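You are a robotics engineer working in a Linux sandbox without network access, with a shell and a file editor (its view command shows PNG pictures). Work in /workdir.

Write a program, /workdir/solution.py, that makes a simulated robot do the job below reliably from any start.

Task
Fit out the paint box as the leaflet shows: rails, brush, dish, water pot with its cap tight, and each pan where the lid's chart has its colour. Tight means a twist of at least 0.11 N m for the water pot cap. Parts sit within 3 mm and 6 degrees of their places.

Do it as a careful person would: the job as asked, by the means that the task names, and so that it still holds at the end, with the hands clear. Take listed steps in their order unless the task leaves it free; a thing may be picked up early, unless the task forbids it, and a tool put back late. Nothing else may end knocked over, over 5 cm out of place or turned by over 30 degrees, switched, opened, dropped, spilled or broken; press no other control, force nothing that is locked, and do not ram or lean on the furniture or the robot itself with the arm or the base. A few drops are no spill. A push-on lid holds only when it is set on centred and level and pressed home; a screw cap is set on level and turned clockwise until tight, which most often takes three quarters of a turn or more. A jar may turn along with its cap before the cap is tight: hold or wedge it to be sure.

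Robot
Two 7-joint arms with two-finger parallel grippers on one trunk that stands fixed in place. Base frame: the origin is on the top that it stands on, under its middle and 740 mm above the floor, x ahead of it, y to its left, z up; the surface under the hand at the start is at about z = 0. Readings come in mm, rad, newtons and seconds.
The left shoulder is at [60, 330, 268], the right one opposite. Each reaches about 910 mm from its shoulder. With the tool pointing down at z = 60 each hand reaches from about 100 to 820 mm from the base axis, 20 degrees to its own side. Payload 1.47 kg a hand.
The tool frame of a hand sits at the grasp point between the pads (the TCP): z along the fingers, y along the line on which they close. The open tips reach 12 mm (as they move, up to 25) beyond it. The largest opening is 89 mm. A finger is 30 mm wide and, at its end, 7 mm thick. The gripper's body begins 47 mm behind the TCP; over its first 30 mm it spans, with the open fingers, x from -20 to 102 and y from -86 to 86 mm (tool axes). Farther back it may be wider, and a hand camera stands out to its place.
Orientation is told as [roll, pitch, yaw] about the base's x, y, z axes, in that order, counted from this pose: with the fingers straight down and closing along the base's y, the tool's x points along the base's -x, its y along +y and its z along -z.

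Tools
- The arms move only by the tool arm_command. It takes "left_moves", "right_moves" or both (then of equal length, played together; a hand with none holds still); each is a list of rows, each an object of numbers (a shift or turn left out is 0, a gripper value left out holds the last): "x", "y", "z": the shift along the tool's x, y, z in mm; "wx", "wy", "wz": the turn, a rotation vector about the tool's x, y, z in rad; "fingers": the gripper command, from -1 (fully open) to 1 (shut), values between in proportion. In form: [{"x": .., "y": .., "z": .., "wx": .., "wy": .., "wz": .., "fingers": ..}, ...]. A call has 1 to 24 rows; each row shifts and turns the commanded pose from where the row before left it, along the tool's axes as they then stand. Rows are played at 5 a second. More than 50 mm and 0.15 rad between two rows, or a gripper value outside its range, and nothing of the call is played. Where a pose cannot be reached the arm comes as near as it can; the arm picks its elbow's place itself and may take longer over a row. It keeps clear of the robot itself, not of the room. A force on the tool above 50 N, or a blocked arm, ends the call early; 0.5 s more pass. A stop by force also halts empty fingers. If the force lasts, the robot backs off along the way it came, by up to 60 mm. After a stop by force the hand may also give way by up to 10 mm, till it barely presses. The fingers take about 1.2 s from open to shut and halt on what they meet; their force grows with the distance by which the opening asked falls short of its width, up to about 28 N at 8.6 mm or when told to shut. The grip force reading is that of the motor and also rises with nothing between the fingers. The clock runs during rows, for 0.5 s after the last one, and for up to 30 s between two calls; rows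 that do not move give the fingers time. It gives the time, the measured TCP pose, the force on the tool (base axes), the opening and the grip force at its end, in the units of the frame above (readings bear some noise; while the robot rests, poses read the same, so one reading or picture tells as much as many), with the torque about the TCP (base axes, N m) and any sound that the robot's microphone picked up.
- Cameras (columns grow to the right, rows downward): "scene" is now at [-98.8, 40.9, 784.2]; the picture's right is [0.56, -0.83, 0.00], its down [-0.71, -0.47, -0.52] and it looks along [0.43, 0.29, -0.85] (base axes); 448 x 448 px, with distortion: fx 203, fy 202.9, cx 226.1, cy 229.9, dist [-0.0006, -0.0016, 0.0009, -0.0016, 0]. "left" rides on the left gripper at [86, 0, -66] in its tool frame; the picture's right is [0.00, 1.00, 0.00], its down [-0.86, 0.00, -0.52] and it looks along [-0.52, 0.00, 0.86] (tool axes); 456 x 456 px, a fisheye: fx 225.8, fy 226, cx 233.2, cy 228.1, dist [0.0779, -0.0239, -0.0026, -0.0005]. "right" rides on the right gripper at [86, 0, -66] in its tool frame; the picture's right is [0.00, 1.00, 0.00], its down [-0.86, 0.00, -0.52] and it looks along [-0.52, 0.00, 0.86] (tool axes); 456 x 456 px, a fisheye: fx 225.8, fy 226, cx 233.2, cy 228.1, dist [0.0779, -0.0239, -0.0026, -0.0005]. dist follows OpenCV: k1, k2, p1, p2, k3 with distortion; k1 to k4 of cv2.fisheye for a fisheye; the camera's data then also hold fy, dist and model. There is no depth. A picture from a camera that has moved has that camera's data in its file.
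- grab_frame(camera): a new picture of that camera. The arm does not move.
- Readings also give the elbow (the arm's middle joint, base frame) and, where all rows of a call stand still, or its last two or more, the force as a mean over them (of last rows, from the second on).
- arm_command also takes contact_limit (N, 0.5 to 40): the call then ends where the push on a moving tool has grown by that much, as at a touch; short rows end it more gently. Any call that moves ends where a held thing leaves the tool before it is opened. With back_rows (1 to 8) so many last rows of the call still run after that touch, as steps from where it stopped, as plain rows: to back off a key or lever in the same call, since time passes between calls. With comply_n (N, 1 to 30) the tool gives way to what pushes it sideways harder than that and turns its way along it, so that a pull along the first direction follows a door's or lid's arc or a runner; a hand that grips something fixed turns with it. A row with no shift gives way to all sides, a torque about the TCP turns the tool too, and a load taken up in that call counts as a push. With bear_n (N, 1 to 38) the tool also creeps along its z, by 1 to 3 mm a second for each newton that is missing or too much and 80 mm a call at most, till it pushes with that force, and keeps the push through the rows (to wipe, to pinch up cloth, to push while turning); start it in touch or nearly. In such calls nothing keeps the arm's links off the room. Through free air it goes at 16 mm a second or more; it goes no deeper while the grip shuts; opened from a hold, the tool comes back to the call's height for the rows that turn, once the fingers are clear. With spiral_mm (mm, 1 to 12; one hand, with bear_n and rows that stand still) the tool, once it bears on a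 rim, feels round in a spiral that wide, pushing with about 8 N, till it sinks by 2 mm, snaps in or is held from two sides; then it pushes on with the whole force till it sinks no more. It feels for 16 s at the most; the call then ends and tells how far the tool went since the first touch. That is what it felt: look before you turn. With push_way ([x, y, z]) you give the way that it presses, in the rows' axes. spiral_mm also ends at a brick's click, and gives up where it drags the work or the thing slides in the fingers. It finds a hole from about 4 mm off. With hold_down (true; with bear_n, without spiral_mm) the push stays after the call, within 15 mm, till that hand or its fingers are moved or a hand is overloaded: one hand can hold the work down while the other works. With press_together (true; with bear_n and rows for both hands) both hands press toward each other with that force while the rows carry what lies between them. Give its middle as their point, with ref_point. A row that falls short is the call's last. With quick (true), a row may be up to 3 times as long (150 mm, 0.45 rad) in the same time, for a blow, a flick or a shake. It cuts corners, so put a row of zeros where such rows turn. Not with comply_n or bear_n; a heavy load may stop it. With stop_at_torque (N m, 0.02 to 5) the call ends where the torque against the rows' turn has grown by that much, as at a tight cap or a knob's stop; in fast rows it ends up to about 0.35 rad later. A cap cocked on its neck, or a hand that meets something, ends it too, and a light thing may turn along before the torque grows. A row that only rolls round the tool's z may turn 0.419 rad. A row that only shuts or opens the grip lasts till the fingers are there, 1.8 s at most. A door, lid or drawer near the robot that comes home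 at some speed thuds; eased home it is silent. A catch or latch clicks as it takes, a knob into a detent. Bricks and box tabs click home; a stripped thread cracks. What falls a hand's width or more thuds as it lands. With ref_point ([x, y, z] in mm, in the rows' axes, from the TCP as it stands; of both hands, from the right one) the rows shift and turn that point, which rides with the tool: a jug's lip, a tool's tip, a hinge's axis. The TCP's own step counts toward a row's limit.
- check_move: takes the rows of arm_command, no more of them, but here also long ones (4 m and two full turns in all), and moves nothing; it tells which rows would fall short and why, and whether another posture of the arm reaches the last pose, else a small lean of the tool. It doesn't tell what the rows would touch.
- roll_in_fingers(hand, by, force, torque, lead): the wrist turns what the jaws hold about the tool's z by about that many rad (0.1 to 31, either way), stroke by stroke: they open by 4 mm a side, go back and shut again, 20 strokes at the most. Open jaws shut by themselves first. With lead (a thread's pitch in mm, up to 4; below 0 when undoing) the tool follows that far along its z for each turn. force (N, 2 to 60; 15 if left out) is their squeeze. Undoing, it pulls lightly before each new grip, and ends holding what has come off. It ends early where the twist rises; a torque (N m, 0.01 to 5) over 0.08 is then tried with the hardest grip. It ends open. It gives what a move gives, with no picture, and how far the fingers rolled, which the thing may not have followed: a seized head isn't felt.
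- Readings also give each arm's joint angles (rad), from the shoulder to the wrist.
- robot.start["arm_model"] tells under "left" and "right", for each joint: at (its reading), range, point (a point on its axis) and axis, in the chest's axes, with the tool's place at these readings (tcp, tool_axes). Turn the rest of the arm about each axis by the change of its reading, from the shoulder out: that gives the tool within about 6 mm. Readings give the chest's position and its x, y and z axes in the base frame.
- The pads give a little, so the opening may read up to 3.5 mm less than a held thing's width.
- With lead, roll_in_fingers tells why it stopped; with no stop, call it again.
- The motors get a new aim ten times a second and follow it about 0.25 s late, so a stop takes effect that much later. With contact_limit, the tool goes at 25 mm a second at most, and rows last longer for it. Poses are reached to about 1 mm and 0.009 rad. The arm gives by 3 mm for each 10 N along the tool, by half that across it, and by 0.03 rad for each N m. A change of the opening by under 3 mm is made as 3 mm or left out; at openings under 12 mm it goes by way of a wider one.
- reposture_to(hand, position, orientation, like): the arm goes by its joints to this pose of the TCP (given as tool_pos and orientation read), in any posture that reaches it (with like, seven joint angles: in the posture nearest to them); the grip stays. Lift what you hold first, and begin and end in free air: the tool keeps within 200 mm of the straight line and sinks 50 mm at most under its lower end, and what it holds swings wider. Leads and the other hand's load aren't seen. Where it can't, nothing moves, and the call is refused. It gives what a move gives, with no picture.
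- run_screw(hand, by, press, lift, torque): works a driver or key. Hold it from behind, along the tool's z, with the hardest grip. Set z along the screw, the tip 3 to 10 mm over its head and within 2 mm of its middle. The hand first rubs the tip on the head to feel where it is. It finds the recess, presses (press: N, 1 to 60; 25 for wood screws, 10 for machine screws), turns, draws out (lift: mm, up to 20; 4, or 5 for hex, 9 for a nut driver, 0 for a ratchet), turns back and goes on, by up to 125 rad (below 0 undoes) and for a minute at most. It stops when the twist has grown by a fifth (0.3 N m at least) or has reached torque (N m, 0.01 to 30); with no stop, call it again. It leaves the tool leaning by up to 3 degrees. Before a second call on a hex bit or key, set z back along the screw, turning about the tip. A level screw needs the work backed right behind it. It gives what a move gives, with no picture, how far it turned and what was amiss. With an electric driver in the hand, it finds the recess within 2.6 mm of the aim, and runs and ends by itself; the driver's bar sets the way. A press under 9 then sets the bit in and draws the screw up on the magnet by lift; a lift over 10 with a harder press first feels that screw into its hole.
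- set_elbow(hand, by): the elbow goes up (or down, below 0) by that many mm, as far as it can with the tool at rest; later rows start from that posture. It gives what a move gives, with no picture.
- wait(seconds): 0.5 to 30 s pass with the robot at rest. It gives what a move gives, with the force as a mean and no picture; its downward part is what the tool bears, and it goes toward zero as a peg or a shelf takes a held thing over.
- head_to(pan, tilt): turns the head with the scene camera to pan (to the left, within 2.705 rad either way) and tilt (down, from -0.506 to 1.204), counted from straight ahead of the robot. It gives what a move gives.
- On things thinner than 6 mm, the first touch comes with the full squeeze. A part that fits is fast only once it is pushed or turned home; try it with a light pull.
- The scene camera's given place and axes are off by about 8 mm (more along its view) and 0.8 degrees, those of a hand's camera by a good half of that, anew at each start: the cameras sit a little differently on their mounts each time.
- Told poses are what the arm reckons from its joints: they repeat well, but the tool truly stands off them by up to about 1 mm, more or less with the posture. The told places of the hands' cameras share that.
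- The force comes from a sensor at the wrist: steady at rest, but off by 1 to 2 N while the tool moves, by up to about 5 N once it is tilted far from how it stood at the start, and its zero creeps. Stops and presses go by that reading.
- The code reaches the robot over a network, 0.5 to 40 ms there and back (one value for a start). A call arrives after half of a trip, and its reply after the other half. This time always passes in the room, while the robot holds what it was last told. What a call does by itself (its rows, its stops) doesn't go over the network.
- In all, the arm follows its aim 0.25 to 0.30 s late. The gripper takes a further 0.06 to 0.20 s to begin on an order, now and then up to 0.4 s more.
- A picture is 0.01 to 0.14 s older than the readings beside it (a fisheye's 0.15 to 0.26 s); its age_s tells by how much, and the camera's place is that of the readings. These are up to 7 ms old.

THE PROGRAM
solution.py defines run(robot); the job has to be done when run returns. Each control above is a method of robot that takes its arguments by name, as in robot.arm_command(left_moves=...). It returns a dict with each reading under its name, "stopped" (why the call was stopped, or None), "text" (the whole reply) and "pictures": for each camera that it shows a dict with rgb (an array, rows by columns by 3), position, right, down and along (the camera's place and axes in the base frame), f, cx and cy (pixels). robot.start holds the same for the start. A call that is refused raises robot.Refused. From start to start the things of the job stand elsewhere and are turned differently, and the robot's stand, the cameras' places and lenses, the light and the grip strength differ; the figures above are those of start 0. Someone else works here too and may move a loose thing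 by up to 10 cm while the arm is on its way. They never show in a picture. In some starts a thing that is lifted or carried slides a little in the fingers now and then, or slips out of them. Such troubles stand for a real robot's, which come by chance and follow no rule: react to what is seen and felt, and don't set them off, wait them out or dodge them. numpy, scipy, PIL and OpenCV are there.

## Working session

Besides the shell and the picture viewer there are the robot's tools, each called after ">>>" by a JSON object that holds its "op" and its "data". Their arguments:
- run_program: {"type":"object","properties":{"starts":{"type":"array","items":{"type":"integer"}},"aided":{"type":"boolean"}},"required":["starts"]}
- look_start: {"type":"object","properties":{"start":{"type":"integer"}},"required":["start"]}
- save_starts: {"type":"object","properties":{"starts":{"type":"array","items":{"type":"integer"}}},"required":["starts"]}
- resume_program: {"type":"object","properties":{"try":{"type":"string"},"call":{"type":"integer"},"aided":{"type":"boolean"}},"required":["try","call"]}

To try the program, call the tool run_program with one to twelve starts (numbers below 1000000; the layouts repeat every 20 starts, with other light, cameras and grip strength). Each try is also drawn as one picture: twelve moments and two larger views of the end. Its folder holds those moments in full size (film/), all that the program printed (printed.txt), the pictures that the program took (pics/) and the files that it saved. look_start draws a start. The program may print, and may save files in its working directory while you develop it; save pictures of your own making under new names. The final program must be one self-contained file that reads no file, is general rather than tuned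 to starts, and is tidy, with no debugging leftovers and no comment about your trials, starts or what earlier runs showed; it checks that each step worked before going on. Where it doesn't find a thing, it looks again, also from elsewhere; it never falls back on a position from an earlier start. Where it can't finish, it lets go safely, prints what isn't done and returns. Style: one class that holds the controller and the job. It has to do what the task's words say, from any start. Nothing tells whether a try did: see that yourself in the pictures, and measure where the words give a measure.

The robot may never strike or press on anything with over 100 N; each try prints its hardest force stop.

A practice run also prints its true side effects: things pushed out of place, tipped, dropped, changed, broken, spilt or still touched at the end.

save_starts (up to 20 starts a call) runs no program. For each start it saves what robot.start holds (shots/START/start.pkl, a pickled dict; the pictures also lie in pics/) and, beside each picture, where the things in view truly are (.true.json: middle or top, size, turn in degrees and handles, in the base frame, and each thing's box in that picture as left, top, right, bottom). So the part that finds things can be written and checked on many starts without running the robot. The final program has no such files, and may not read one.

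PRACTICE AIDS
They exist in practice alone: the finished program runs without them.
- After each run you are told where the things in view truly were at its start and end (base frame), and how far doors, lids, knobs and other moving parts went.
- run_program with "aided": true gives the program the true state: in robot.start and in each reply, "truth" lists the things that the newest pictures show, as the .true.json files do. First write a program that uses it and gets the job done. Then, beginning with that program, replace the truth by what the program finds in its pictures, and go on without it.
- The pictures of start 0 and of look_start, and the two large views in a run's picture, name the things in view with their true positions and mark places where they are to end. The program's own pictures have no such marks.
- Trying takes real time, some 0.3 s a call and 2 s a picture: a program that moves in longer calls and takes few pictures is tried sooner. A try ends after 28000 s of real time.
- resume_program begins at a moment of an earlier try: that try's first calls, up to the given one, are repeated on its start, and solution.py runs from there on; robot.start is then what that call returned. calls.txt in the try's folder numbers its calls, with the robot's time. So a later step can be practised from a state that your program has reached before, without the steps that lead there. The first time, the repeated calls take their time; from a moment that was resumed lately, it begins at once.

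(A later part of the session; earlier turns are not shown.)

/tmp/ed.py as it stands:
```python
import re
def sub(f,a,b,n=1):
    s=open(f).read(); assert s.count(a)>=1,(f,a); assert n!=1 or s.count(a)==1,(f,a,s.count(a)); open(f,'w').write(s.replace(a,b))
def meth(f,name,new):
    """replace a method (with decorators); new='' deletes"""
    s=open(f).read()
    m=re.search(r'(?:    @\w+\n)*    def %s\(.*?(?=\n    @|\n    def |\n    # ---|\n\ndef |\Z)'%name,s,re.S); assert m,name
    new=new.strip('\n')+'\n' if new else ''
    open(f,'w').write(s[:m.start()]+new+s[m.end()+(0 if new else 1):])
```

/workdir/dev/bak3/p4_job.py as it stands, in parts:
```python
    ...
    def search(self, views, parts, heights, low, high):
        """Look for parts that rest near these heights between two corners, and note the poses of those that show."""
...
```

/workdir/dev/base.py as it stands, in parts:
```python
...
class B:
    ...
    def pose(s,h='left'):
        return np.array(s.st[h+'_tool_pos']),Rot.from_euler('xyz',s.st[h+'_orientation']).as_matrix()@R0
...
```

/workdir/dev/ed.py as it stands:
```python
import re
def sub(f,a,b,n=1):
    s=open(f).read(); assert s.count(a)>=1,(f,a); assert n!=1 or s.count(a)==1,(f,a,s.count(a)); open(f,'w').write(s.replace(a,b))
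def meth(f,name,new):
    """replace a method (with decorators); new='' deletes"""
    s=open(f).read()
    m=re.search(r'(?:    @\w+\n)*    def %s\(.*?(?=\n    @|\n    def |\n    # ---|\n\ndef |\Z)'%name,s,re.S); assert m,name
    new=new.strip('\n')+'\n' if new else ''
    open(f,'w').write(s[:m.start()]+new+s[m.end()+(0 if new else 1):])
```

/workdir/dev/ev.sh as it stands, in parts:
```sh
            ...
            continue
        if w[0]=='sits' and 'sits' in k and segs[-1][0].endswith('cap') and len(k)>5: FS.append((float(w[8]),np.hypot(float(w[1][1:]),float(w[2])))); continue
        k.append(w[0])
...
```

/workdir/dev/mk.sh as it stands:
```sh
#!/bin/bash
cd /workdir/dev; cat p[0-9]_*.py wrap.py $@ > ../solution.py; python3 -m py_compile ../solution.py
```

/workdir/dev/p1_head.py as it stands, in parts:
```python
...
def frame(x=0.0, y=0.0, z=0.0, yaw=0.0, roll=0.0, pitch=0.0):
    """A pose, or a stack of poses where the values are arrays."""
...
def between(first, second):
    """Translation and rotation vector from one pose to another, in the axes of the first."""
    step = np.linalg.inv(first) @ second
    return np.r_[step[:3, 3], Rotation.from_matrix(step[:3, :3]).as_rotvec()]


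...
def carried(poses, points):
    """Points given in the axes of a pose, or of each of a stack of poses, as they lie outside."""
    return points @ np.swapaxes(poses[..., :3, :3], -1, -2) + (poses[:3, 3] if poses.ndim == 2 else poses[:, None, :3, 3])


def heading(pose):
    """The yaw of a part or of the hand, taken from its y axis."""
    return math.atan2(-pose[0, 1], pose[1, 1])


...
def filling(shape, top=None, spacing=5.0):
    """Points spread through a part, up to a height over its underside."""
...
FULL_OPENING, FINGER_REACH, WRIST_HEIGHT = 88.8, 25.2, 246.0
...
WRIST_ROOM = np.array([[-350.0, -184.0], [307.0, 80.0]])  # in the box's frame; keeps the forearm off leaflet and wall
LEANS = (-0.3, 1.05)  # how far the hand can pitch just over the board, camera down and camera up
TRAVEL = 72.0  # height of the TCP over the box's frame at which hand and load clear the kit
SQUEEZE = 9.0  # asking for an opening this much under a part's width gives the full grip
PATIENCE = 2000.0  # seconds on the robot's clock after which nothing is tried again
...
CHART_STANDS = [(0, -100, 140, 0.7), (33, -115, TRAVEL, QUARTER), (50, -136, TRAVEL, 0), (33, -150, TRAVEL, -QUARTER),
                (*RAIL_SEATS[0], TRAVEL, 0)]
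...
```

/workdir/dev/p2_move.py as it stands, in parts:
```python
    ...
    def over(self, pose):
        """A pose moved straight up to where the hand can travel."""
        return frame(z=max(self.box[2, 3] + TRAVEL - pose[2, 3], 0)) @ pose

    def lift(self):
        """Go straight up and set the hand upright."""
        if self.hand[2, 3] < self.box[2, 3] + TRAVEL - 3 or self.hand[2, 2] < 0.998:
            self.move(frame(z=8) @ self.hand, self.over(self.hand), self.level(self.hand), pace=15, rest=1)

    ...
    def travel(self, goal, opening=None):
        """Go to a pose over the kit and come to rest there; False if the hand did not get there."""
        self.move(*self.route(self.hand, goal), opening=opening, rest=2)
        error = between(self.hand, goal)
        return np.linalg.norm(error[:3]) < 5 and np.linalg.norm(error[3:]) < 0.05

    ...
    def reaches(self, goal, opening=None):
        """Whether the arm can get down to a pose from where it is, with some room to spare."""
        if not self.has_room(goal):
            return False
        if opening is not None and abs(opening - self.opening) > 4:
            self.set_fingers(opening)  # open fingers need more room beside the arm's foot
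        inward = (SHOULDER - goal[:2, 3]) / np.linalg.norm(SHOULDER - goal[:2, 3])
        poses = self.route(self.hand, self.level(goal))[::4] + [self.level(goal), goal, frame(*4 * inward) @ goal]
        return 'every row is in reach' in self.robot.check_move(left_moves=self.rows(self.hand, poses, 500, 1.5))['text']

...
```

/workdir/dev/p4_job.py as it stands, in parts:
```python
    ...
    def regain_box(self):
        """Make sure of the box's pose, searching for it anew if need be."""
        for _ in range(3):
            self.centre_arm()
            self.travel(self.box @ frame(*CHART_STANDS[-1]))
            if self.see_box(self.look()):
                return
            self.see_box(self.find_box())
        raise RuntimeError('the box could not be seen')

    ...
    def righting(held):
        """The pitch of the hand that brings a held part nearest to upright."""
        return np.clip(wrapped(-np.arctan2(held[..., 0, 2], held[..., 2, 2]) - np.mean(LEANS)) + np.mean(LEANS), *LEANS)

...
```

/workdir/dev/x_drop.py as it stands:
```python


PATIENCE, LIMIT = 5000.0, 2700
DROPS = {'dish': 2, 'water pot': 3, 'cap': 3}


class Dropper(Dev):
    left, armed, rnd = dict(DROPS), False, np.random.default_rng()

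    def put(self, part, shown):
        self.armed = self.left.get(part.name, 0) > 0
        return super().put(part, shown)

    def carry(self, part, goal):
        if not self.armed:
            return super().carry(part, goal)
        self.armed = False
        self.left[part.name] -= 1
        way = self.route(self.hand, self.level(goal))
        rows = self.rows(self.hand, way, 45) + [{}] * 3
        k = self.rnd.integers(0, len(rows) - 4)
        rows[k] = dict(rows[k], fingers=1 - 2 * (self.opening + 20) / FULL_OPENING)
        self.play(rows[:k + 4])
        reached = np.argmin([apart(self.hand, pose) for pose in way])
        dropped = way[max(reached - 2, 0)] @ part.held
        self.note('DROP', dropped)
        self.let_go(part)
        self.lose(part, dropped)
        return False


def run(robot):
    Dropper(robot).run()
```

```bash
cd /workdir/dev; sed -i "s/        if w\[0\]=='sits' and 'sits' in k and/        if w[0]=='sits' and t and t[-1].startswith('BOX'): continue\n&/" ev.sh; ./ev.sh 036 | sed -E 's/ [hg]-?[0-9.]+(\/[0-9.]+)?//g; s/ #[0-9]+ aside <[^>]*> <[^>]*>/ A/g; s/\{#[0-9]+  stopped in row [0-9]+ \(left hand\): the held thing left the tool; the commanded \}//g; s/#[0-9]+ (located|salvage)/\1/g; s/(salvage [0-9.]+) <[^>]*> <[^>]*>/\1/g; s/located/L/g' | cut -c1-1000; awk '/^  #/{n=$1} /^box/{x=substr($2,2); if (x-p>5||p-x>5) print n,$0; p=x}' ../runs/036_start61/log.txt | head
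```

```text
## 036_start61 950 calls; F (15, 441) hover>0.69 held>0.44 felt<1.1 sits>0.02,<6.2 final(17)>0.56,<3.3
   #52 frontR: #59 MISSED L 0.52 <321 75 8 90> f(-0.1,-0.4,0.1) s(0.1,-0.4)0.96
   #318 dish: #330 DROP <322 171 53 89> L 0.50 <349 141 8 89> #354 DROP <242 266 54 89> L 0.52 <236 275 27 90 t46> salvage 0.51 A f(-0.4,0.0,0.3) BOX0.00
   #405 water pot: #416 DROP <306 277 50 89> L 0.37 <251 320 42 122 t155> salvage 0.68 {#434  left hand out of reach, approached as far as the arm can: row 20 (row 20: } {#439  left hand out of reach, approached as far as the arm can: row 6 (row 6: th} A L 0.25 <330 170 30 -90 t94> salvage 0.32 A #490 DROP <302 221 51 91> L 0.42 <301 164 8 93> #514 DROP <301 225 51 92> L 0.46 <301 152 9 99> f(-0.6,-0.1,-0.1) s(0.2,0.5)0.79
   #550 cap: #561 DROP <408 191 55 91> L 0.48 <447 144 9 -10> #585 DROP <406 194 56 91> L 0.51 <447 147 9 -8 t2> #609 DROP <384 219 56 91> L 0.53 <410 187 8 -62> f(-0.1,-0.0,-0.6) screwed 9.48 True s(-0.3,0.6)0.81
   #660 brush None: L 0.43 <270 426 29 92 t2> #680 dragged <270 426 60 -177> [-0.00 -24.00 0.00] <269 403 62 -177> L 0.45 <270 406 29 91> #701 dragged <270 406 59 -178> [0.00 8.00 0.00] <270 413 62 -178> L 0.44 <270 413 28 91 t2> #721 dragged <270 413 59 -178> [-0.00 -8.00 0.00] <270 405 62 -178> L 0.46 <270 405 29 91> #741 dragged <270 405 59 91> [0.00 8.00 0.00] <270 412 62 90> L 0.46 <270 409 29 91 t2> #761 dragged <270 409 60 -179> [0.00 8.00 0.00] <270 416 62 -178> L 0.46 <270 415 29 91 t2> #781 dragged <270 415 60 -178> [-4.00 6.93 0.00] <266 422 62 -179> L 0.44 <269 419 28 91 t3> #801 dragged <269 419 58 -178> [-4.00 -6.93 0.00] <266 413 62 -179> L 0.44 <269 418 29 90 t2> salvage 5.53 A L 0.49 <376 151 8 -179> f(0.2,-0.3,-0.6) s(0.1,0.4)0.58 s(-0.7,0.2)0.94 s(-1.1,0.5)0.62 s(0.0,1.2)1.00 s(0.3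,1.0)0.95 s(0.2,1.0)0.97 s(0.3,0.9)0.87 s(0.2,1.1)1.00 s(0.3,-0.2)0.72 s(1.7,1.9)0.02 s(-4.1,4.7)0.02 s(-4.0,3.0)0.02 s(-3.5,3.0)0.02 s(-3.0,2.1)0.03 s(0.3,-1.2)0.80 s(-0.9,0.9)0.66 s(0.4,-
   #881 pan 4 backR None: L 0.43 <322 463 35 -0 t134> salvage 2.69 A L 0.47 <442 204 8 0> f(0.5,-0.9,-0.4) s(0.5,0.2)0.80 s(-0.8,0.3)0.92 s(-0.7,0.5)0.73 s(0.2,1.5)1.00 s(0.2,1.4)0.93 s(0.3,1.3)0.97 s(0.3,1.1)0.92 s(0.2,0.9)1.00 s(0.6,-0.1)0.92 s(0.8,-0.3)0.96 s(0.8,-0.5)0.94 s(-0.5,1.1)0.53 s(0.8,-0.7)0.93 s(-0.5,0.0)0.47
## 036_start62 690 calls; F (9, 294) hover>0.59 held>0.47 felt<0.9 sits>0.59,<1.4 final(13)>0.56,<2.1
   #31 backR: L 0.55 <311 581 9 -90> f(0.1,-0.1,0.1) s(0.6,-0.1)0.95
   #318 dish: #330 DROP <322 171 53 89> L 0.51 <351 138 8 -91> #354 DROP <242 265 54 89> L 0.53 <236 271 24 91 t38> salvage 0.51 A f(-0.6,-0.1,0.3) s(-0.4,0.1)0.67
   #407 water pot: #418 DROP <305 278 51 89> L 0.32 <295 209 37 71 t178> salvage 0.19 A L 0.24 <329 163 29 91 t92> salvage 0.26 A #488 DROP <280 261 50 89> L 0.44 <298 239 9 -5> #514 DROP <294 247 50 -153> L 0.48 <275 239 9 -79> f(0.2,0.1,0.1) s(-0.3,0.7)0.75
   #550 cap: #561 DROP <341 216 56 90> L 0.57 <349 203 9 -138 t2> #586 DROP <293 271 55 89> L 0.54 <281 242 9 128 t4> #605 OVERTURNED salvage 1.19 A L 0.52 <405 116 9 122 t1> #645 DROP <294 266 56 89> L 0.65 <317 239 9 95 t3> f(-0.2,0.2,-0.2) screwed 9.35 True s(-0.6,-0.1)0.94
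## 036_start63 658 calls; F (10, 68) hover>0.50 held>0.30 felt<0.5 sits>0.63,<2.1 final(13)>0.53,<1.8
   #92 pan 1 backR: #102 MISSED L 0.45 <254 221 9 90 t2> f(0.1,-1.0,-0.9) s(0.3,-0.4)0.88
   #330 dish: #342 DROP <323 171 53 89> L 0.50 <352 137 9 86> #366 DROP <287 213 53 89> L 0.49 <318 178 8 -93> f(-0.2,-0.2,0.5) s(-1.6,0.4)0.75
   #400 water pot: #412 DROP <307 277 51 89> L 0.36 <234 326 47 -74 t176> salvage 0.22 A L 0.22 <329 161 29 -90 t92> salvage 0.25 A #479 DROP <260 251 50 89> L 0.44 <257 235 9 66> #503 DROP <267 273 51 78> L 0.37 <259 308 20 90 t11> salvage 0.42 A f(-0.1,0.3,-0.0) s(-0.3,0.4)0.67
   #551 cap: #562 DROP <300 265 56 89> L 0.60 <306 256 9 90 t3> #587 DROP <294 270 57 -118> L 0.53 <292 256 9 -57 t2> #613 DROP <274 284 56 -48> L 0.60 <270 243 9 111 t2> f(0.1,-0.0,-0.6) screwed 9.49 True s(-0.6,1.6)0.63
## 036_start64 654 calls; F (11, 149) hover>0.63 held>0.56 felt<1.5 sits>0.67,<1.3 final(13)>0.57,<2.4
   #298 dish: #310 DROP <260 244 53 89> L 0.52 <286 214 8 88> #334 DROP <234 275 53 89> L 0.55 <255 248 11 90 t5> salvage 0.42 A f(0.1,-0.3,-0.4) s(-0.4,-0.0)0.67
   #394 water pot: #405 DROP <331 258 51 89> L 0.41 <370 227 9 -6> #430 DROP <302 281 51 87> L 0.44 <336 252 9 83> #455 DROP <307 277 50 -78> L 0.19 <312 153 36 -75 t148> f(-0.4,0.2,-0.1) s(-0.2,0.5)0.79
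   #498 cap: #509 DROP <341 215 56 89> L 0.59 <370 178 9 20> #533 DROP <294 270 55 90> L 0.62 <325 233 9 9 t2> #558 DROP <291 274 57 89> L 0.52 <270 261 9 4 t2> salvage 0.84 A #594 OVERTURNED salvage 1.56 A L 0.51 <404 119 9 13 t2> f(-0.2,-0.3,-0.6) screwed 9.53 True s(0.1,0.3)0.76
## 036_start65 719 calls; F (10, 309) hover>0.62 held>0.39 felt<1.0 sits>0.61,<1.7 final(13)>0.56,<1.8
   #112 pan 2 backR: L 0.46 <232 58 9 -87 t5> f(0.4,0.5,-0.1) s(0.4,-0.3)0.78
   #313 dish: #326 DROP <240 268 53 89> L 0.52 <266 238 8 93> salvage 0.43 A #374 DROP <235 269 52 90> L 0.57 <249 252 12 95 t7> salvage 0.40 A f(-0.4,-0.0,0.2) s(-0.6,0.3)0.81
   #434 water pot: #445 DROP <306 277 50 89> L 0.44 <344 248 8 -93> #472 DROP <281 297 50 13> L 0.31 <241 338 47 -29 t175> salvage 0.29 A L 0.25 <328 161 29 -89 t92> salvage 0.25 A #541 DROP <281 261 51 90> L 0.47 <284 255 9 -3 t1> f(0.4,0.2,-0.0) s(-0.1,0.6)0.78
   #577 cap: #589 DROP <341 216 56 90> L 0.61 <376 177 8 99 t1> #613 DROP <297 269 56 89> L 0.52 <285 255 8 121 t1> #632 OVERTURNED salvage 0.86 A L 0.52 <405 112 8 112> #673 DROP <294 265 56 89> L 0.63 <307 249 8 86> f(0.0,0.6,-0.3) screwed 9.48 True s(-0.3,0.4)0.89
## 036_start66 685 calls; F (11, 254) hover>0.63 held>0.47 felt<0.7 sits>0.74,<1.6 final(13)>0.64,<1.8
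   #258 pan 4 frontR: #272 SLID A f(0.2,0.8,0.4) s(0.1,0.7)0.93
   #319 dish: #331 DROP <343 147 53 89> L 0.45 <384 100 8 -89> #355 DROP <240 268 52 90> L 0.53 <244 268 23 -87 t35> salvage 0.50 A f(0.1,-0.1,0.5) s(-0.7,-0.0)0.78
   #404 water pot: #416 DROP <332 258 50 89> L 0.42 <367 229 9 -2 t2> L 0.46 <359 151 9 176 t2> #458 DROP <291 261 50 88> L 0.33 <263 219 37 8 t179> salvage 0.21 A L 0.27 <255 204 29 -89 t91> salvage 0.29 A #529 DROP <293 233 50 90> L 0.40 <290 198 8 4> f(-0.2,-0.3,0.2) s(-0.1,0.4)0.82
   #562 cap: #573 DROP <300 266 56 89> L 0.58 <302 262 8 98> salvage 0.79 A #614 DROP <304 206 57 89> L 0.60 <323 164 8 12> #639 DROP <284 255 56 89> L 0.62 <278 261 8 26> f(0.5,0.3,-0.8) screwed 9.34 True s(-0.6,0.8)0.86
#44 box <228.3 390.1 13.5 90.0> 0.02 1.00
#449 box <222.8 390.4 12.5 90.4> 0.43 0.64
#451 box <271.6 389.2 12.5 91.1> 0.03 1.00
```

```bash
cd /workdir/dev; awk '/^  #/{n=substr($1,2)+0} n>=428&&n<=448' ../runs/036_start61/log.txt | sed -E 's/ T\[[^]]*\]//; s/left_moves//; s/(\.[0-9])0( |\])/\1\2/g' | cut -c1-420
```

```text
  #428 606.3  =5 [361.7 397.1 112.7] [0.0 0.0 1.57] F[0.2 -0.1 -0.4] op89.0 q[0.92 0.41 -1.38 2.28 -2.6 -0.86 0.76] 
  #429 look, real 1022 [pink paint pan [0.09 102.53 -83.91] [259.0 397.0 29.0] -90.0 0]
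located 0.37 <251.9 320.6 42.5 122.9 tilt 155>
  #430 628.8  =3 [299.9 330.1 108.8] [-0.0 -0.0 1.57] F[0.0 -0.3 -0.7] op89.0 q[1.65 0.39 -1.89 2.54 -2.62 -0.8 0.93] 
  #431 629.8 reposture_to  [299.2 330.2 110.1] [0.0 0.0 1.57] F[0.1 0.0 -0.4] op89.0 q[1.56 0.55 -1.88 2.56 -2.45 -0.89 0.73] 
  #432 635.9  =1 [299.3 330.2 110.1] [-0.0 0.0 1.57] F[0.1 0.1 -0.4] op47.7 q[1.56 0.54 -1.88 2.56 -2.45 -0.89 0.73] 
  #433 check 'every row is in reach'
salvage 0.68 <239.7 335.5 61.5 -57.1 tilt 27> <9.2 -0.9 -25.5 178.3 tilt 133>
  #434 640.5  =22 [196.5 367.7 84.0] [0.0 0.0 -0.97] F[0.1 0.0 -0.4] op47.7 q[2.13 0.42 -2.6 2.87 -2.8 -0.67 -1.75] left hand out of reach, approached as far as the arm can: row 20 (row 20: the arm would meet the robot's body; short by 3.0 mm and 0.017 rad)
  #435 642.1  =5 [236.4 333.9 86.2] [0.17 -0.44 -1.07] F[0.3 0.3 -0.9] op47.7 q[1.99 0.33 -3.06 3.06 -2.32 -0.69 -2.83] 
  #436 644.4  =8 contact_limit=3 [239.8 334.6 63.1] [0.18 -0.43 -1.07] F[0.3 0.3 -0.8] op47.7 q[1.93 0.2 -3.06 3.1 -2.17 -0.58 -3.07] 
  #437 646.3  =1 [240.1 335.0 63.3] [0.17 -0.44 -1.07] F[0.2 0.0 -0.7] op40.3 q[1.93 0.2 -3.05 3.09 -2.18 -0.59 -3.06] 
  #438 647.9  =5 contact_limit=6 [235.7 333.0 83.5] [0.18 -0.43 -1.08] F[0.4 0.4 -1.3] op40.3 q[1.83 0.34 -2.93 3.08 -2.26 -0.71 -2.92] 
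  #439 649.6  =7 [198.4 363.3 87.7] [0.03 -0.06 -1.0] F[1.7 -2.3 7.7] op40.3 q[1.77 0.61 -2.47 2.94 -2.51 -0.79 -2.27] left hand out of reach, approached as far as the arm can: row 6 (row 6: the arm would meet the robot's body; short by 7.0 mm and 0.052 rad)
  #440 check 'every row is in reach'
  #441 655.7  =23 [322.4 287.8 81.5] [0.04 -0.01 1.58] F[-13.6 5.5 4.5] op40.3 q[1.4 1.17 -1.72 2.56 -1.95 -1.32 0.44] 
  #442 658.0  =9 [332.4 177.2 85.2] [-0.07 1.06 1.49] F[-0.1 -0.8 -1.5] op40.3 q[0.41 0.77 -0.7 2.56 -1.68 -1.52 -0.16] 
  #443 660.7  =15 contact_limit=2.5 [330.0 178.6 51.8] [-0.04 1.05 1.53] F[-0.1 -0.8 -0.4] op40.3 q[0.19 0.8 -0.49 2.54 -1.69 -1.37 -0.21] stopped in row 11 (left hand): touch
aside <330.0 178.6 51.8 89.7 tilt 60> <331.1 159.3 31.8 -94.0 tilt 73>
  #444 661.7  =1 [330.1 178.6 51.8] [-0.01 1.05 1.55] F[-0.1 -0.7 -1.1] op46.1 q[0.19 0.8 -0.49 2.53 -1.7 -1.37 -0.19] 
  #445 664.6  =12 [329.1 285.4 84.9] [-0.01 0.0 1.57] F[0.1 0.1 -0.3] op46.1 q[1.07 0.14 -0.97 2.4 -2.96 -0.66 1.52] 
  #446 666.0  =2 [300.8 330.0 109.9] [0.0 -0.01 1.57] F[0.2 0.1 -0.4] op46.1 q[1.9 0.18 -2.0 2.5 -2.9 -0.73 1.28] 
  #447 667.4 reposture_to  [299.9 329.5 109.2] [0.0 0.0 1.57] F[0.0 0.2 -0.5] op46.1 q[1.55 0.54 -1.87 2.56 -2.45 -0.88 0.73] 
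  #448 669.2  =6 [258.4 424.3 85.2] [-0.0 -0.0 1.57] F[0.1 0.2 -0.4] op46.1 q[1.27 0.34 -1.92 2.63 -2.64 -0.7 0.5] 
```

```bash
cd /workdir/dev; cat > /tmp/a.py <<'E'
from ed import *
f='p2_move.py'
meth(f,'level','''    def headway(self):
        """The height over the box's frame at which the hand can travel; a load that hangs low needs more."""
        drops = [-carried(lean @ part.held, filling(part.shape))[:, 2].min() + lean[2, 3]
                 for part in self.parts if part.held is not None
                 for lean in (self.hand, frame(), frame(pitch=self.righting(part.held)))]
        return max([TRAVEL] + [CLEARANCE + drop for drop in drops])

    def level(self, pose, height=None):
        """The upright pose, at a height over the box's frame and within the wrist's room, that leads to a pose."""
        spot = np.clip(between(self.box, pose @ frame(z=WRIST_HEIGHT / 2))[:2], *WRIST_ROOM)
        return self.box @ frame(*spot, height or self.headway(), heading(pose) - heading(self.box))
''')
sub(f,'max(self.box[2, 3] + TRAVEL - pose[2, 3], 0)','max(self.box[2, 3] + self.headway() - pose[2, 3], 0)')
sub(f,'self.box[2, 3] + TRAVEL - 3 or','self.box[2, 3] + self.headway() - 3 or')
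sub('p1_head.py',"TRAVEL = 72.0  # height of the TCP over the box's frame at which hand and load clear the kit\n","TRAVEL, CLEARANCE = 72.0, 37.0  # heights over the box's frame at which the TCP and a load's lowest point pass the kit\n")
sub('p4_job.py',"self.travel(self.box @ frame(*CHART_STANDS[-1]))","self.travel(self.level(self.box @ frame(*CHART_STANDS[-1])))")
E
python3 - < /tmp/a.py; grep -n "TRAVEL\|+ 97" p2_move.py p4_job.py; cat > /tmp/a.py <<'E'
from off import *
# how low did salvaged loads hang?
import re
for d in sorted(glob.glob('/workdir/runs/03[56]_*')):
    L=open(d+'/log.txt').read().split('\n'); out=[]
    for i,l in enumerate(L):
        if l.startswith('====='): nm=l[6:14]
        if l.startswith('salvage'):
            F=[]
            for m in L[i+1:i+16]:
                if m.startswith(('aside','MISS','LOST')): break
                f=re.search(r'F\[(.*?)\]',m)
                if f: F.append(np.linalg.norm([float(a) for a in f[1].split()]))
            out.append('%s %.0f'%(nm,max(F)))
    print(d[-11:],out)
E
python3 - < /tmp/a.py | grep -v '\[\]'
```

```text
p2_move.py:70:        return max([TRAVEL] + [CLEARANCE + drop for drop in drops])
p2_move.py:151:        middle = frame(*SHOULDER + [240, 0], self.box[2, 3] + 97, QUARTER)
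p4_job.py:665:                self.move(frame(z=-TRAVEL) @ self.hand, pace=4, contact_limit=2.5)
035_start51 ['back rai 1']
035_start53 ['front ra 1', 'pan 4 of 1']
035_start55 ['pan 2 of 4', 'pan 4 of 1']
035_start56 ['back rai 1', 'front ra 1']
036_start61 ['dish <40 1', 'water po 15', 'water po 2', 'brush No 1', 'pan 4 of 1']
036_start62 ['dish <40 1', 'water po 1', 'water po 1', 'cap <404 1']
036_start63 ['water po 3', 'water po 4', 'water po 1']
036_start64 ['dish <40 1', 'cap <404 1', 'cap <404 2']
036_start65 ['dish <40 1', 'dish <40 1', 'water po 1', 'water po 1', 'cap <405 1']
036_start66 ['dish <40 1', 'water po 2', 'water po 1', 'cap <405 2']
```

```bash
cd /workdir/dev; mkdir -p bak5; cp p?_*.py bak5/; python3 - <<'E'
s=open('x_drop.py').read()
s=s.replace("DROPS = {'dish': 2, 'water pot': 3, 'cap': 3}","DROPS = {'front rail': 1, 'brush': 2, 'water pot': 1}")
s=s.replace("k = self.rnd.integers(0, len(rows) - 4)","k = max(self.rnd.integers(0, len(rows) - 4, 2))")
s=s.replace("    Dropper(robot).run()","""    j = Dropper(robot)
    j.rnd = np.random.default_rng(int(np.sum(robot.start['pictures']['left']['rgb'])))
    for k in j.rnd.choice(10, 4, replace=False):
        j.left['pan %d of the %s rail' % (k % 5 + 1, ('back', 'front')[k // 5])] = 1
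    j.run()""")
open('x_drop2.py','w').write(s)
E
./mk.sh x_drop2.py; cat > evs.sh <<'E'
#!/bin/bash
./ev.sh "$@" | sed -E 's/ [hg]-?[0-9.]+(\/[0-9.]+)?//g; s/ #[0-9]+ aside <[^>]*> <[^>]*>/ A/g; s/\{#[0-9]+  stopped in row [0-9]+ \(left hand\): the held thing left the tool; the commanded \}//g; s/#[0-9]+ (located|salvage|DROP|dragged)/\1/g; s/(salvage [0-9.]+) <[^>]*> <[^>]*>/\1/g; s/located/L/g; s/DROP <[^>]*>/DROP/g; s/dragged <[^>]*> \[[^]]*\] <[^>]*>/drag/g; s/( s\([^)]*\)[0-9.nan]+){2,}/ S../g; s/f\([^,]*,[^,]*,([^)]*)\)/f\1/g; s/ s\([^)]*\)/ s/g' | cut -c1-700
E
chmod +x evs.sh
```

```text
(no output)
```

>>> {"op": "run_program", "data": {"starts": [67,68,69,70,71,72], "aided": true}}

```text
start 67: the program crashed; ended at 1787 s after 1079 calls; force stops 0; side effects: none; picture: runs/037_start67/film.png
truly, at the start (base frame, mm): pan rail middle [328.0, 630.0, 16.0], turned -90.0 degrees; pan rail middle [328.0, 150.0, 16.0], turned -90.0 degrees; yellow paint pan middle [255.0, 590.0, 15.0], turned -90.0 degrees; orange paint pan middle [190.0, 100.0, 15.0], turned -90.0 degrees; red paint pan middle [190.0, 620.0, 15.0], turned -90.0 degrees; pink paint pan middle [255.0, 130.0, 15.0], turned -90.0 degrees; purple paint pan middle [190.0, 220.0, 15.0], turned -90.0 degrees; blue paint pan middle [255.0, 650.0, 15.0], turned -90.0 degrees; teal paint pan middle [190.0, 160.0, 15.0], turned -90.0 degrees; green paint pan middle [190.0, 560.0, 15.0], turned -90.0 degrees; brown paint pan middle [255.0, 190.0, 15.0], turned -90.0 degrees; black paint pan middle [190.0, 680.0, 15.0], turned -90.0 degrees; red travel brush middle [400.0, 630.0, 23.0], turned -90.0 degrees; square mixing dish middle [405.0, 75.0, 17.0], turned -90.0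 degrees; square water pot middle [405.0, 200.0, 24.0], turned -90.0 degrees; water pot cap middle [405.0, 140.0, 14.0], turned -90.0 degrees
truly, at the end (base frame, mm): pan rail middle [258.0, 424.0, 20.0], turned -90.0 degrees; pan rail middle [199.0, 425.0, 20.0], turned -90.0 degrees; yellow paint pan middle [259.0, 478.0, 29.0], turned -90.0 degrees; orange paint pan middle [259.0, 451.0, 29.0], turned -90.0 degrees; red paint pan middle [258.0, 425.0, 29.0], turned 89.0 degrees; pink paint pan middle [258.0, 397.0, 29.0], turned -90.0 degrees; purple paint pan middle [258.0, 370.0, 29.0], turned -90.0 degrees; blue paint pan middle [199.0, 479.0, 29.0], turned -90.0 degrees; teal paint pan middle [199.0, 452.0, 29.0], turned -90.0 degrees; green paint pan middle [199.0, 426.0, 29.0], turned -90.0 degrees; brown paint pan middle [199.0, 398.0, 29.0], turned -91.0 degrees; black paint pan middle [199.0, 371.0, 29.0], turned 90.0 degrees; red travel brush middle [286.0, 376.0, 25.0], turned -89.0 degrees; square mixing dish middle [199.0, 317.0, 21.0], turned -90.0 degrees; square water pot middle [257.0, 317.0, 28.0], turned -89.0 degrees; water pot cap middle [257.0, 317.0, 39.0], turned 91.0 degrees
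truly, parts that move: paint box lid turns from 0 (shut) to 180 (open) degrees: 180 at the start, 180 to 180 on the way, 180 at the end
dev time limit

start 68: the program ran to its end; ended at 1001 s after 644 calls; force stops 0; side effects: none; picture: runs/037_start68/film.png
truly, at the start (base frame, mm): pan rail middle [328.0, 630.0, 16.0], turned -90.0 degrees; pan rail middle [328.0, 150.0, 16.0], turned -90.0 degrees; yellow paint pan middle [255.0, 590.0, 15.0], turned -90.0 degrees; orange paint pan middle [190.0, 100.0, 15.0], turned -90.0 degrees; red paint pan middle [190.0, 620.0, 15.0], turned -90.0 degrees; pink paint pan middle [255.0, 130.0, 15.0], turned -90.0 degrees; purple paint pan middle [190.0, 220.0, 15.0], turned -90.0 degrees; blue paint pan middle [255.0, 650.0, 15.0], turned -90.0 degrees; teal paint pan middle [190.0, 160.0, 15.0], turned -90.0 degrees; green paint pan middle [190.0, 560.0, 15.0], turned -90.0 degrees; brown paint pan middle [255.0, 190.0, 15.0], turned -90.0 degrees; black paint pan middle [190.0, 680.0, 15.0], turned -90.0 degrees; red travel brush middle [400.0, 630.0, 23.0], turned -90.0 degrees; square mixing dish middle [405.0, 75.0, 17.0], turned -90.0 degrees; square water pot middle [405.0, 200.0, 24.0], turned -90.0 degrees; water pot cap middle [405.0, 140.0, 14.0], turned -90.0 degrees
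truly, at the end (base frame, mm): pan rail middle [259.0, 424.0, 20.0], turned -90.0 degrees; pan rail middle [198.0, 425.0, 20.0], turned -90.0 degrees; yellow paint pan middle [259.0, 478.0, 29.0], turned -91.0 degrees; orange paint pan middle [259.0, 451.0, 29.0], turned -90.0 degrees; red paint pan middle [259.0, 424.0, 29.0], turned -90.0 degrees; pink paint pan middle [259.0, 398.0, 29.0], turned -90.0 degrees; purple paint pan middle [259.0, 370.0, 29.0], turned -90.0 degrees; blue paint pan middle [199.0, 479.0, 29.0], turned -90.0 degrees; teal paint pan middle [198.0, 452.0, 29.0], turned -90.0 degrees; green paint pan middle [199.0, 425.0, 29.0], turned -90.0 degrees; brown paint pan middle [198.0, 398.0, 29.0], turned -90.0 degrees; black paint pan middle [198.0, 371.0, 29.0], turned -90.0 degrees; red travel brush middle [228.0, 424.0, 33.0], turned -91.0 degrees; square mixing dish middle [199.0, 317.0, 21.0], turned -90.0 degrees; square water pot middle [257.0, 316.0, 28.0], turned -91.0 degrees; water pot cap middle [257.0, 316.0, 39.0], turned 89.0 degrees
The paint box is fitted out and the cap is tight.

start 69: the program ran to its end; ended at 1451 s after 878 calls; force stops 0; side effects: none; picture: runs/037_start69/film.png
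truly, at the start (base frame, mm): pan rail middle [328.0, 630.0, 16.0], turned -90.0 degrees; pan rail middle [328.0, 150.0, 16.0], turned -90.0 degrees; yellow paint pan middle [255.0, 590.0, 15.0], turned -90.0 degrees; orange paint pan middle [190.0, 100.0, 15.0], turned -90.0 degrees; red paint pan middle [190.0, 620.0, 15.0], turned -90.0 degrees; pink paint pan middle [255.0, 130.0, 15.0], turned -90.0 degrees; purple paint pan middle [190.0, 220.0, 15.0], turned -90.0 degrees; blue paint pan middle [255.0, 650.0, 15.0], turned -90.0 degrees; teal paint pan middle [190.0, 160.0, 15.0], turned -90.0 degrees; green paint pan middle [190.0, 560.0, 15.0], turned -90.0 degrees; brown paint pan middle [255.0, 190.0, 15.0], turned -90.0 degrees; black paint pan middle [190.0, 680.0, 15.0], turned -90.0 degrees; red travel brush middle [400.0, 630.0, 23.0], turned -90.0 degrees; square mixing dish middle [405.0, 75.0, 17.0], turned -90.0 degrees; square water pot middle [405.0, 200.0, 24.0], turned -90.0 degrees; water pot cap middle [405.0, 140.0, 14.0], turned -90.0 degrees
truly, at the end (base frame, mm): pan rail middle [259.0, 424.0, 20.0], turned -90.0 degrees; pan rail middle [199.0, 425.0, 20.0], turned -90.0 degrees; yellow paint pan middle [259.0, 479.0, 29.0], turned -90.0 degrees; orange paint pan middle [259.0, 451.0, 29.0], turned -90.0 degrees; red paint pan middle [259.0, 424.0, 29.0], turned -90.0 degrees; pink paint pan middle [259.0, 398.0, 29.0], turned -90.0 degrees; purple paint pan middle [259.0, 370.0, 29.0], turned -90.0 degrees; blue paint pan middle [199.0, 479.0, 29.0], turned -91.0 degrees; teal paint pan middle [199.0, 451.0, 29.0], turned -91.0 degrees; green paint pan middle [199.0, 424.0, 29.0], turned -90.0 degrees; brown paint pan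 middle [198.0, 398.0, 29.0], turned -91.0 degrees; black paint pan middle [198.0, 370.0, 29.0], turned -90.0 degrees; red travel brush middle [229.0, 424.0, 33.0], turned -90.0 degrees; square mixing dish middle [199.0, 317.0, 21.0], turned -90.0 degrees; square water pot middle [257.0, 316.0, 28.0], turned -89.0 degrees; water pot cap middle [257.0, 316.0, 39.0], turned 91.0 degrees
The paint box is fitted out and the cap is tight.

start 70: the program ran to its end; ended at 1440 s after 844 calls; force stops 0; side effects: none; picture: runs/037_start70/film.png
truly, at the start (base frame, mm): pan rail middle [328.0, 630.0, 16.0], turned -90.0 degrees; pan rail middle [328.0, 150.0, 16.0], turned -90.0 degrees; yellow paint pan middle [255.0, 590.0, 15.0], turned -90.0 degrees; orange paint pan middle [190.0, 100.0, 15.0], turned -90.0 degrees; red paint pan middle [190.0, 620.0, 15.0], turned -90.0 degrees; pink paint pan middle [255.0, 130.0, 15.0], turned -90.0 degrees; purple paint pan middle [190.0, 220.0, 15.0], turned -90.0 degrees; blue paint pan middle [255.0, 650.0, 15.0], turned -90.0 degrees; teal paint pan middle [190.0, 160.0, 15.0], turned -90.0 degrees; green paint pan middle [190.0, 560.0, 15.0], turned -90.0 degrees; brown paint pan middle [255.0, 190.0, 15.0], turned -90.0 degrees; black paint pan middle [190.0, 680.0, 15.0], turned -90.0 degrees; red travel brush middle [400.0, 630.0, 23.0], turned -90.0 degrees; square mixing dish middle [405.0, 75.0, 17.0], turned -90.0 degrees; square water pot middle [405.0, 200.0, 24.0], turned -90.0 degrees; water pot cap middle [405.0, 140.0, 14.0], turned -90.0 degrees
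truly, at the end (base frame, mm): pan rail middle [259.0, 425.0, 20.0], turned -90.0 degrees; pan rail middle [199.0, 425.0, 20.0], turned -90.0 degrees; yellow paint pan middle [259.0, 479.0, 29.0], turned -90.0 degrees; orange paint pan middle [259.0, 452.0, 29.0], turned -90.0 degrees; red paint pan middle [259.0, 425.0, 29.0], turned -90.0 degrees; pink paint pan middle [259.0, 398.0, 29.0], turned 90.0 degrees; purple paint pan middle [258.0, 371.0, 29.0], turned -90.0 degrees; blue paint pan middle [199.0, 479.0, 29.0], turned -90.0 degrees; teal paint pan middle [199.0, 452.0, 29.0], turned -90.0 degrees; green paint pan middle [199.0, 425.0, 29.0], turned -91.0 degrees; brown paint pan middle [198.0, 398.0, 29.0], turned -90.0 degrees; black paint pan middle [199.0, 371.0, 29.0], turned -90.0 degrees; red travel brush middle [228.0, 424.0, 33.0], turned -91.0 degrees; square mixing dish middle [199.0, 317.0, 21.0], turned -91.0 degrees; square water pot middle [257.0, 316.0, 28.0], turned -90.0 degrees; water pot cap middle [257.0, 316.0, 39.0], turned 90.0 degrees
The paint box is fitted out and the cap is tight.

start 71: the program crashed; ended at 1723 s after 961 calls; force stops 0; side effects: none; picture: runs/037_start71/film.png
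truly, at the start (base frame, mm): pan rail middle [328.0, 630.0, 16.0], turned -90.0 degrees; pan rail middle [328.0, 150.0, 16.0], turned -90.0 degrees; yellow paint pan middle [255.0, 590.0, 15.0], turned -90.0 degrees; orange paint pan middle [190.0, 100.0, 15.0], turned -90.0 degrees; red paint pan middle [190.0, 620.0, 15.0], turned -90.0 degrees; pink paint pan middle [255.0, 130.0, 15.0], turned -90.0 degrees; purple paint pan middle [190.0, 220.0, 15.0], turned -90.0 degrees; blue paint pan middle [255.0, 650.0, 15.0], turned -90.0 degrees; teal paint pan middle [190.0, 160.0, 15.0], turned -90.0 degrees; green paint pan middle [190.0, 560.0, 15.0], turned -90.0 degrees; brown paint pan middle [255.0, 190.0, 15.0], turned -90.0 degrees; black paint pan middle [190.0, 680.0, 15.0], turned -90.0 degrees; red travel brush middle [400.0, 630.0, 23.0], turned -90.0 degrees; square mixing dish middle [405.0, 75.0, 17.0], turned -90.0 degrees; square water pot middle [405.0, 200.0, 24.0], turned -90.0 degrees; water pot cap middle [405.0, 140.0, 14.0], turned -90.0 degrees
truly, at the end (base frame, mm): pan rail middle [259.0, 424.0, 20.0], turned -90.0 degrees; pan rail middle [199.0, 425.0, 20.0], turned -90.0 degrees; yellow paint pan middle [259.0, 478.0, 29.0], turned -90.0 degrees; orange paint pan middle [259.0, 451.0, 29.0], turned -91.0 degrees; red paint pan middle [259.0, 424.0, 29.0], turned -90.0 degrees; pink paint pan middle [259.0, 397.0, 29.0], turned -90.0 degrees; purple paint pan middle [259.0, 370.0, 29.0], turned -90.0 degrees; blue paint pan middle [199.0, 479.0, 29.0], turned -90.0 degrees; teal paint pan middle [199.0, 452.0, 29.0], turned -90.0 degrees; green paint pan middle [199.0, 425.0, 29.0], turned -90.0 degrees; brown paint pan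 middle [199.0, 398.0, 29.0], turned 90.0 degrees; black paint pan middle [198.0, 371.0, 29.0], turned -90.0 degrees; red travel brush middle [229.0, 425.0, 33.0], turned -90.0 degrees; square mixing dish middle [200.0, 317.0, 21.0], turned -90.0 degrees; square water pot middle [257.0, 317.0, 28.0], turned 0.0 degrees; water pot cap middle [257.0, 317.0, 39.0], turned 90.0 degrees
truly, parts that move: paint box lid turns from 0 (shut) to 180 (open) degrees: 180 at the start, 180 to 180 on the way, 180 at the end
dev time limit

start 72: the program crashed; ended at 1825 s after 966 calls; force stops 0; side effects: none; picture: runs/037_start72/film.png
truly, at the start (base frame, mm): pan rail middle [328.0, 630.0, 16.0], turned -90.0 degrees; pan rail middle [328.0, 150.0, 16.0], turned -90.0 degrees; yellow paint pan middle [255.0, 590.0, 15.0], turned -90.0 degrees; orange paint pan middle [190.0, 100.0, 15.0], turned -90.0 degrees; red paint pan middle [190.0, 620.0, 15.0], turned -90.0 degrees; pink paint pan middle [255.0, 130.0, 15.0], turned -90.0 degrees; purple paint pan middle [190.0, 220.0, 15.0], turned -90.0 degrees; blue paint pan middle [255.0, 650.0, 15.0], turned -90.0 degrees; teal paint pan middle [190.0, 160.0, 15.0], turned -90.0 degrees; green paint pan middle [190.0, 560.0, 15.0], turned -90.0 degrees; brown paint pan middle [255.0, 190.0, 15.0], turned -90.0 degrees; black paint pan middle [190.0, 680.0, 15.0], turned -90.0 degrees; red travel brush middle [400.0, 630.0, 23.0], turned -90.0 degrees; square mixing dish middle [405.0, 75.0, 17.0], turned -90.0 degrees; square water pot middle [405.0, 200.0, 24.0], turned -90.0 degrees; water pot cap middle [405.0, 140.0, 14.0], turned -90.0 degrees
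truly, at the end (base frame, mm): pan rail middle [258.0, 424.0, 20.0], turned -90.0 degrees; pan rail middle [198.0, 424.0, 20.0], turned -90.0 degrees; yellow paint pan middle [258.0, 477.0, 29.0], turned -90.0 degrees; orange paint pan middle [258.0, 451.0, 29.0], turned -90.0 degrees; red paint pan middle [259.0, 423.0, 29.0], turned -90.0 degrees; pink paint pan middle [259.0, 397.0, 29.0], turned -90.0 degrees; purple paint pan middle [259.0, 370.0, 29.0], turned -90.0 degrees; blue paint pan middle [255.0, 650.0, 15.0], turned -90.0 degrees; teal paint pan middle [190.0, 160.0, 15.0], turned -90.0 degrees; green paint pan middle [190.0, 560.0, 15.0], turned -90.0 degrees; brown paint pan middle [255.0, 191.0, 15.0], turned -90.0 degrees; black paint pan middle [255.0, 132.0, 24.0], turned -1.0 degrees; red travel brush middle [228.0, 423.0, 33.0], turned -90.0 degrees; square mixing dish middle [405.0, 75.0, 17.0], turned -90.0 degrees; square water pot middle [405.0, 200.0, 24.0], turned -90.0 degrees; water pot cap middle [405.0, 140.0, 14.0], turned -90.0 degrees
dev time limit
```

```bash
cd /workdir/dev; ./evs.sh 037 | grep -v -E '^   #[0-9]+ [a-zA-Z0-9 ]+: (DROP L [0-9.]+ <[^>]*> (salvage [0-9.]+ A )?)*f[-0-9.]+ (screwed [0-9.]+ True )?(s[0-9.]+|BOX0.00)?$'
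```

```text
## 037_start67 1079 calls; F (9, 113) hover>0.65 held>0.57 felt<1.7 sits>0.73,<1.5 final(11)>0.76,<2.2
   #52 frontR: DROP L 0.51 <308 195 9 -88> #83 MISSED L 0.50 <342 113 9 -88> f0.2 s0.94
   #118 brush: DROP L 0.45 <228 432 28 89 t2> salvage 0.71 A DROP L 0.41 <287 390 20 89> drag L 0.42 <286 389 20 89> drag L 0.43 <281 379 21 90 t2> drag L 0.47 <281 379 20 90 t1> drag L 0.48 <281 380 20 90> drag L 0.45 <281 379 20 90 t1> drag L 0.46 <281 380 20 90 t1> drag L 0.44 <281 378 20 90 t1> drag L 0.44 <281 378 21 90 t2> drag L 0.46 <281 379 21 89 t2> drag L 0.48 <281 379 21 90 t2> drag L 0.42 <281 378 20 90 t1> drag L 0.42 <280 378 20 90 t2> drag #434 TROUBLE it would not go in
   #646 pan 1 frontR: DROP L 0.36 <207 459 36 -67 t89> salvage 1.05 A L 0.52 <253 132 9 91 t6> f-0.5 s0.76
   #885 cap: f-0.7 screwed 9.39 True S..
   #915 brush None: L 0.41 <285 376 20 90> drag L 0.44 <285 374 24 91 t3> drag L 0.42 <286 374 22 91 t1> drag L 0.40 <286 375 22 91> drag L 0.43 <286 376 21 91> drag L 0.39 <286 376 21 91 t1> drag L 0.40 <286 376 22 91 t2> drag L 0.42 <286 375 21 92 t2> drag
## 037_start68 644 calls; F (9, 48) hover>0.72 held>0.60 felt<0.6 sits>0.60,<1.8 final(12)>0.64,<2.4
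   #613 cap: f-0.2 screwed 9.51 True S..
## 037_start69 878 calls; F (10, 734) hover>0.70 held>0.58 felt<1.5 sits>0.57,<1.7 final(12)>0.67,<1.3
   #113 brush: DROP L 0.45 <285 485 29 93 t9> salvage 0.65 A L 0.46 <328 626 9 -89> DROP L 0.41 <281 517 9 178> drag L 0.41 <281 523 9 179> salvage 3.07 #226 MISSED L 0.38 <281 523 9 179> salvage 3.21 #250 MISSED L 0.35 <281 523 9 178> drag L 0.34 <281 524 9 179> salvage 3.33 A f-0.3 s0.73
   #367 pan 3 backR:  DROP L 0.48 <206 579 9 80 t3> salvage 1.72 A f-1.0 s0.89
   #450 pan 5 backR:  #460 MISSED L 0.47 <255 589 9 -89> DROP L 0.44 <259 513 11 83 t11> salvage 1.65 A f-0.7 s0.95
   #535 pan 1 frontR: DROP L 0.42 <202 523 21 -62 t178> salvage 2.92 #568 MISSED L 0.45 <201 524 21 -61 t175> drag L 0.40 <221 536 21 -60 t179> salvage 1.29 A L 0.49 <254 146 9 -85 t6> f-0.9 s0.87
   #847 cap: f-0.5 screwed 9.34 True S..
## 037_start70 844 calls; F (9, 284) hover>0.76 held>0.53 felt<1.1 sits>0.65,<1.5 final(12)>0.54,<1.0
   #52 frontR: DROP L 0.54 <267 376 26 89> salvage 1.02 A L 0.51 <333 700 8 -89> salvage 0.48 A  #138 LOST <231 475 52 89> L 0.51 <223 463 32 -91 t7> salvage 0.42 A f-0.7 s0.94
   #189 brush: DROP L 0.39 <352 583 9 91> DROP L 0.34 <315 541 24 93 t15> salvage 0.49 A L 0.41 <329 628 9 89> f-0.0 s0.70
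   #308 pan 2 backR: DROP L 0.33 <268 286 30 -93 t97> salvage 2.86 A L 0.48 <256 135 8 -86> f-0.5 s0.72
   #528 pan 3 frontR: DROP L 0.46 <198 477 23 89 t2> drag L 0.49 <197 477 22 89 t1> drag L 0.50 <198 476 23 90 t6> salvage 3.44 A f-1.0 s0.98
   #724 water pot: DROP L 0.36 <321 191 37 90 t179> salvage 0.19 A L 0.24 <327 163 29 -159 t91> salvage 0.26 A f-0.1 s0.78
   #813 cap: f-0.5 screwed 9.37 True S..
## 037_start71 961 calls; F (8, 873) hover>0.77 held>0.54 felt<1.2 sits>0.65,<1.2 final(1)>0.00,<0.0
   #111 brush: DROP L 0.34 <327 545 23 93 t13> salvage 0.43 A L 0.41 <329 626 9 90> DROP L 0.33 <266 492 30 90 t3> salvage 0.68 A f0.7 s0.69
   #307 pan 3 backR: #314 MISSED L 0.47 <227 622 9 89 t2> f-0.6 s0.99
   #479 pan 3 frontR: DROP L 0.45 <198 424 24 88 t4> drag L 0.43 <197 424 22 91> drag L 0.43 <197 424 23 90 t1> drag L 0.40 <197 424 23 89 t2> drag L 0.43 <197 424 22 90> drag L 0.42 <197 424 23 -89 t2> drag L 0.39 <197 424 22 89 t1> drag L 0.39 <197 424 22 91> drag L 0.41 <197 424 23 92 t1> drag L 0.42 <197 424 22 92> drag L 0.42 <197 423 23 90 t3> salvage 7.42 #727 MISSED L 0.39 <197 422 22 92 t2> drag L 0.39 <197 422 23 91 t2> drag L 0.41 <197 423 22 91> drag L 0.36 <197 423 23 -90 t3> salvage 7.33 #810 MISSED #812 TROUBLE it would not go in
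   #943 cap: f-0.2 screwed 9.51 True
## 037_start72 966 calls; F (10, 74) hover>0.57 held>0.55 felt<0.8 sits>0.67,<0.9 final(1)>0.00,<0.0
   #31 backR:  #42 MISSED L 0.52 <330 629 9 -90> f-0.4 s0.97
   #78 frontR: DROP L 0.48 <291 222 22 94 t11> salvage 0.42 A L 0.52 <330 638 9 -90> f0.8 s0.93
   #162 brush: DROP L 0.41 <251 450 27 89 t1> salvage 0.89 A DROP L 0.42 <262 315 26 131 t6> salvage 0.52 A L 0.42 <406 200 37 180> salvage 0.43 A L 0.41 <320 201 9 -90> f-0.6 s0.77
   #346 pan 2 backR: {#357  stopped in row 10 (left hand): the held thing left the tool; the commanded} #357 LOST <275 330 52 90> L 0.40 <259 396 23 90 t3> drag L 0.48 <260 397 23 -89> {#400  left hand out of reach, approached as far as the arm can: row 1 (row 1: jo} drag L 0.50 <259 396 23 -89 t3> drag L 0.50 <259 397 23 90 t3> drag L 0.47 <259 398 23 -89> drag L 0.48 <259 398 22 -90> {#490  left hand out of reach, approached as far as the arm can: row 1 (row 1: jo} drag L 0.50 <259 397 23 90 t3> salvage 5.75 #511 MISSED L 0.45 <259 396 23 -88 t3> salvage 5.65 #532 MISSED L 0.42 <259 396 23 92 t2> drag L 0.40 <259 397 23 -87 t2> salvage 6.13 #574 MISSED L 0.36 <259 396 23 89> drag L 0.37 <2
   #830 pan 1 frontR: DROP L 0.38 <196 396 39 54 t171> salvage 0.93 A L 0.40 <256 141 24 132 t92> salvage 0.80 A L 0.50 <256 129 9 0 t2>  #925 LOST <246 169 51 14> L 0.38 <206 218 22 -92 t174> salvage 0.82 A L 0.41 <255 139 24 139 t93>
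```

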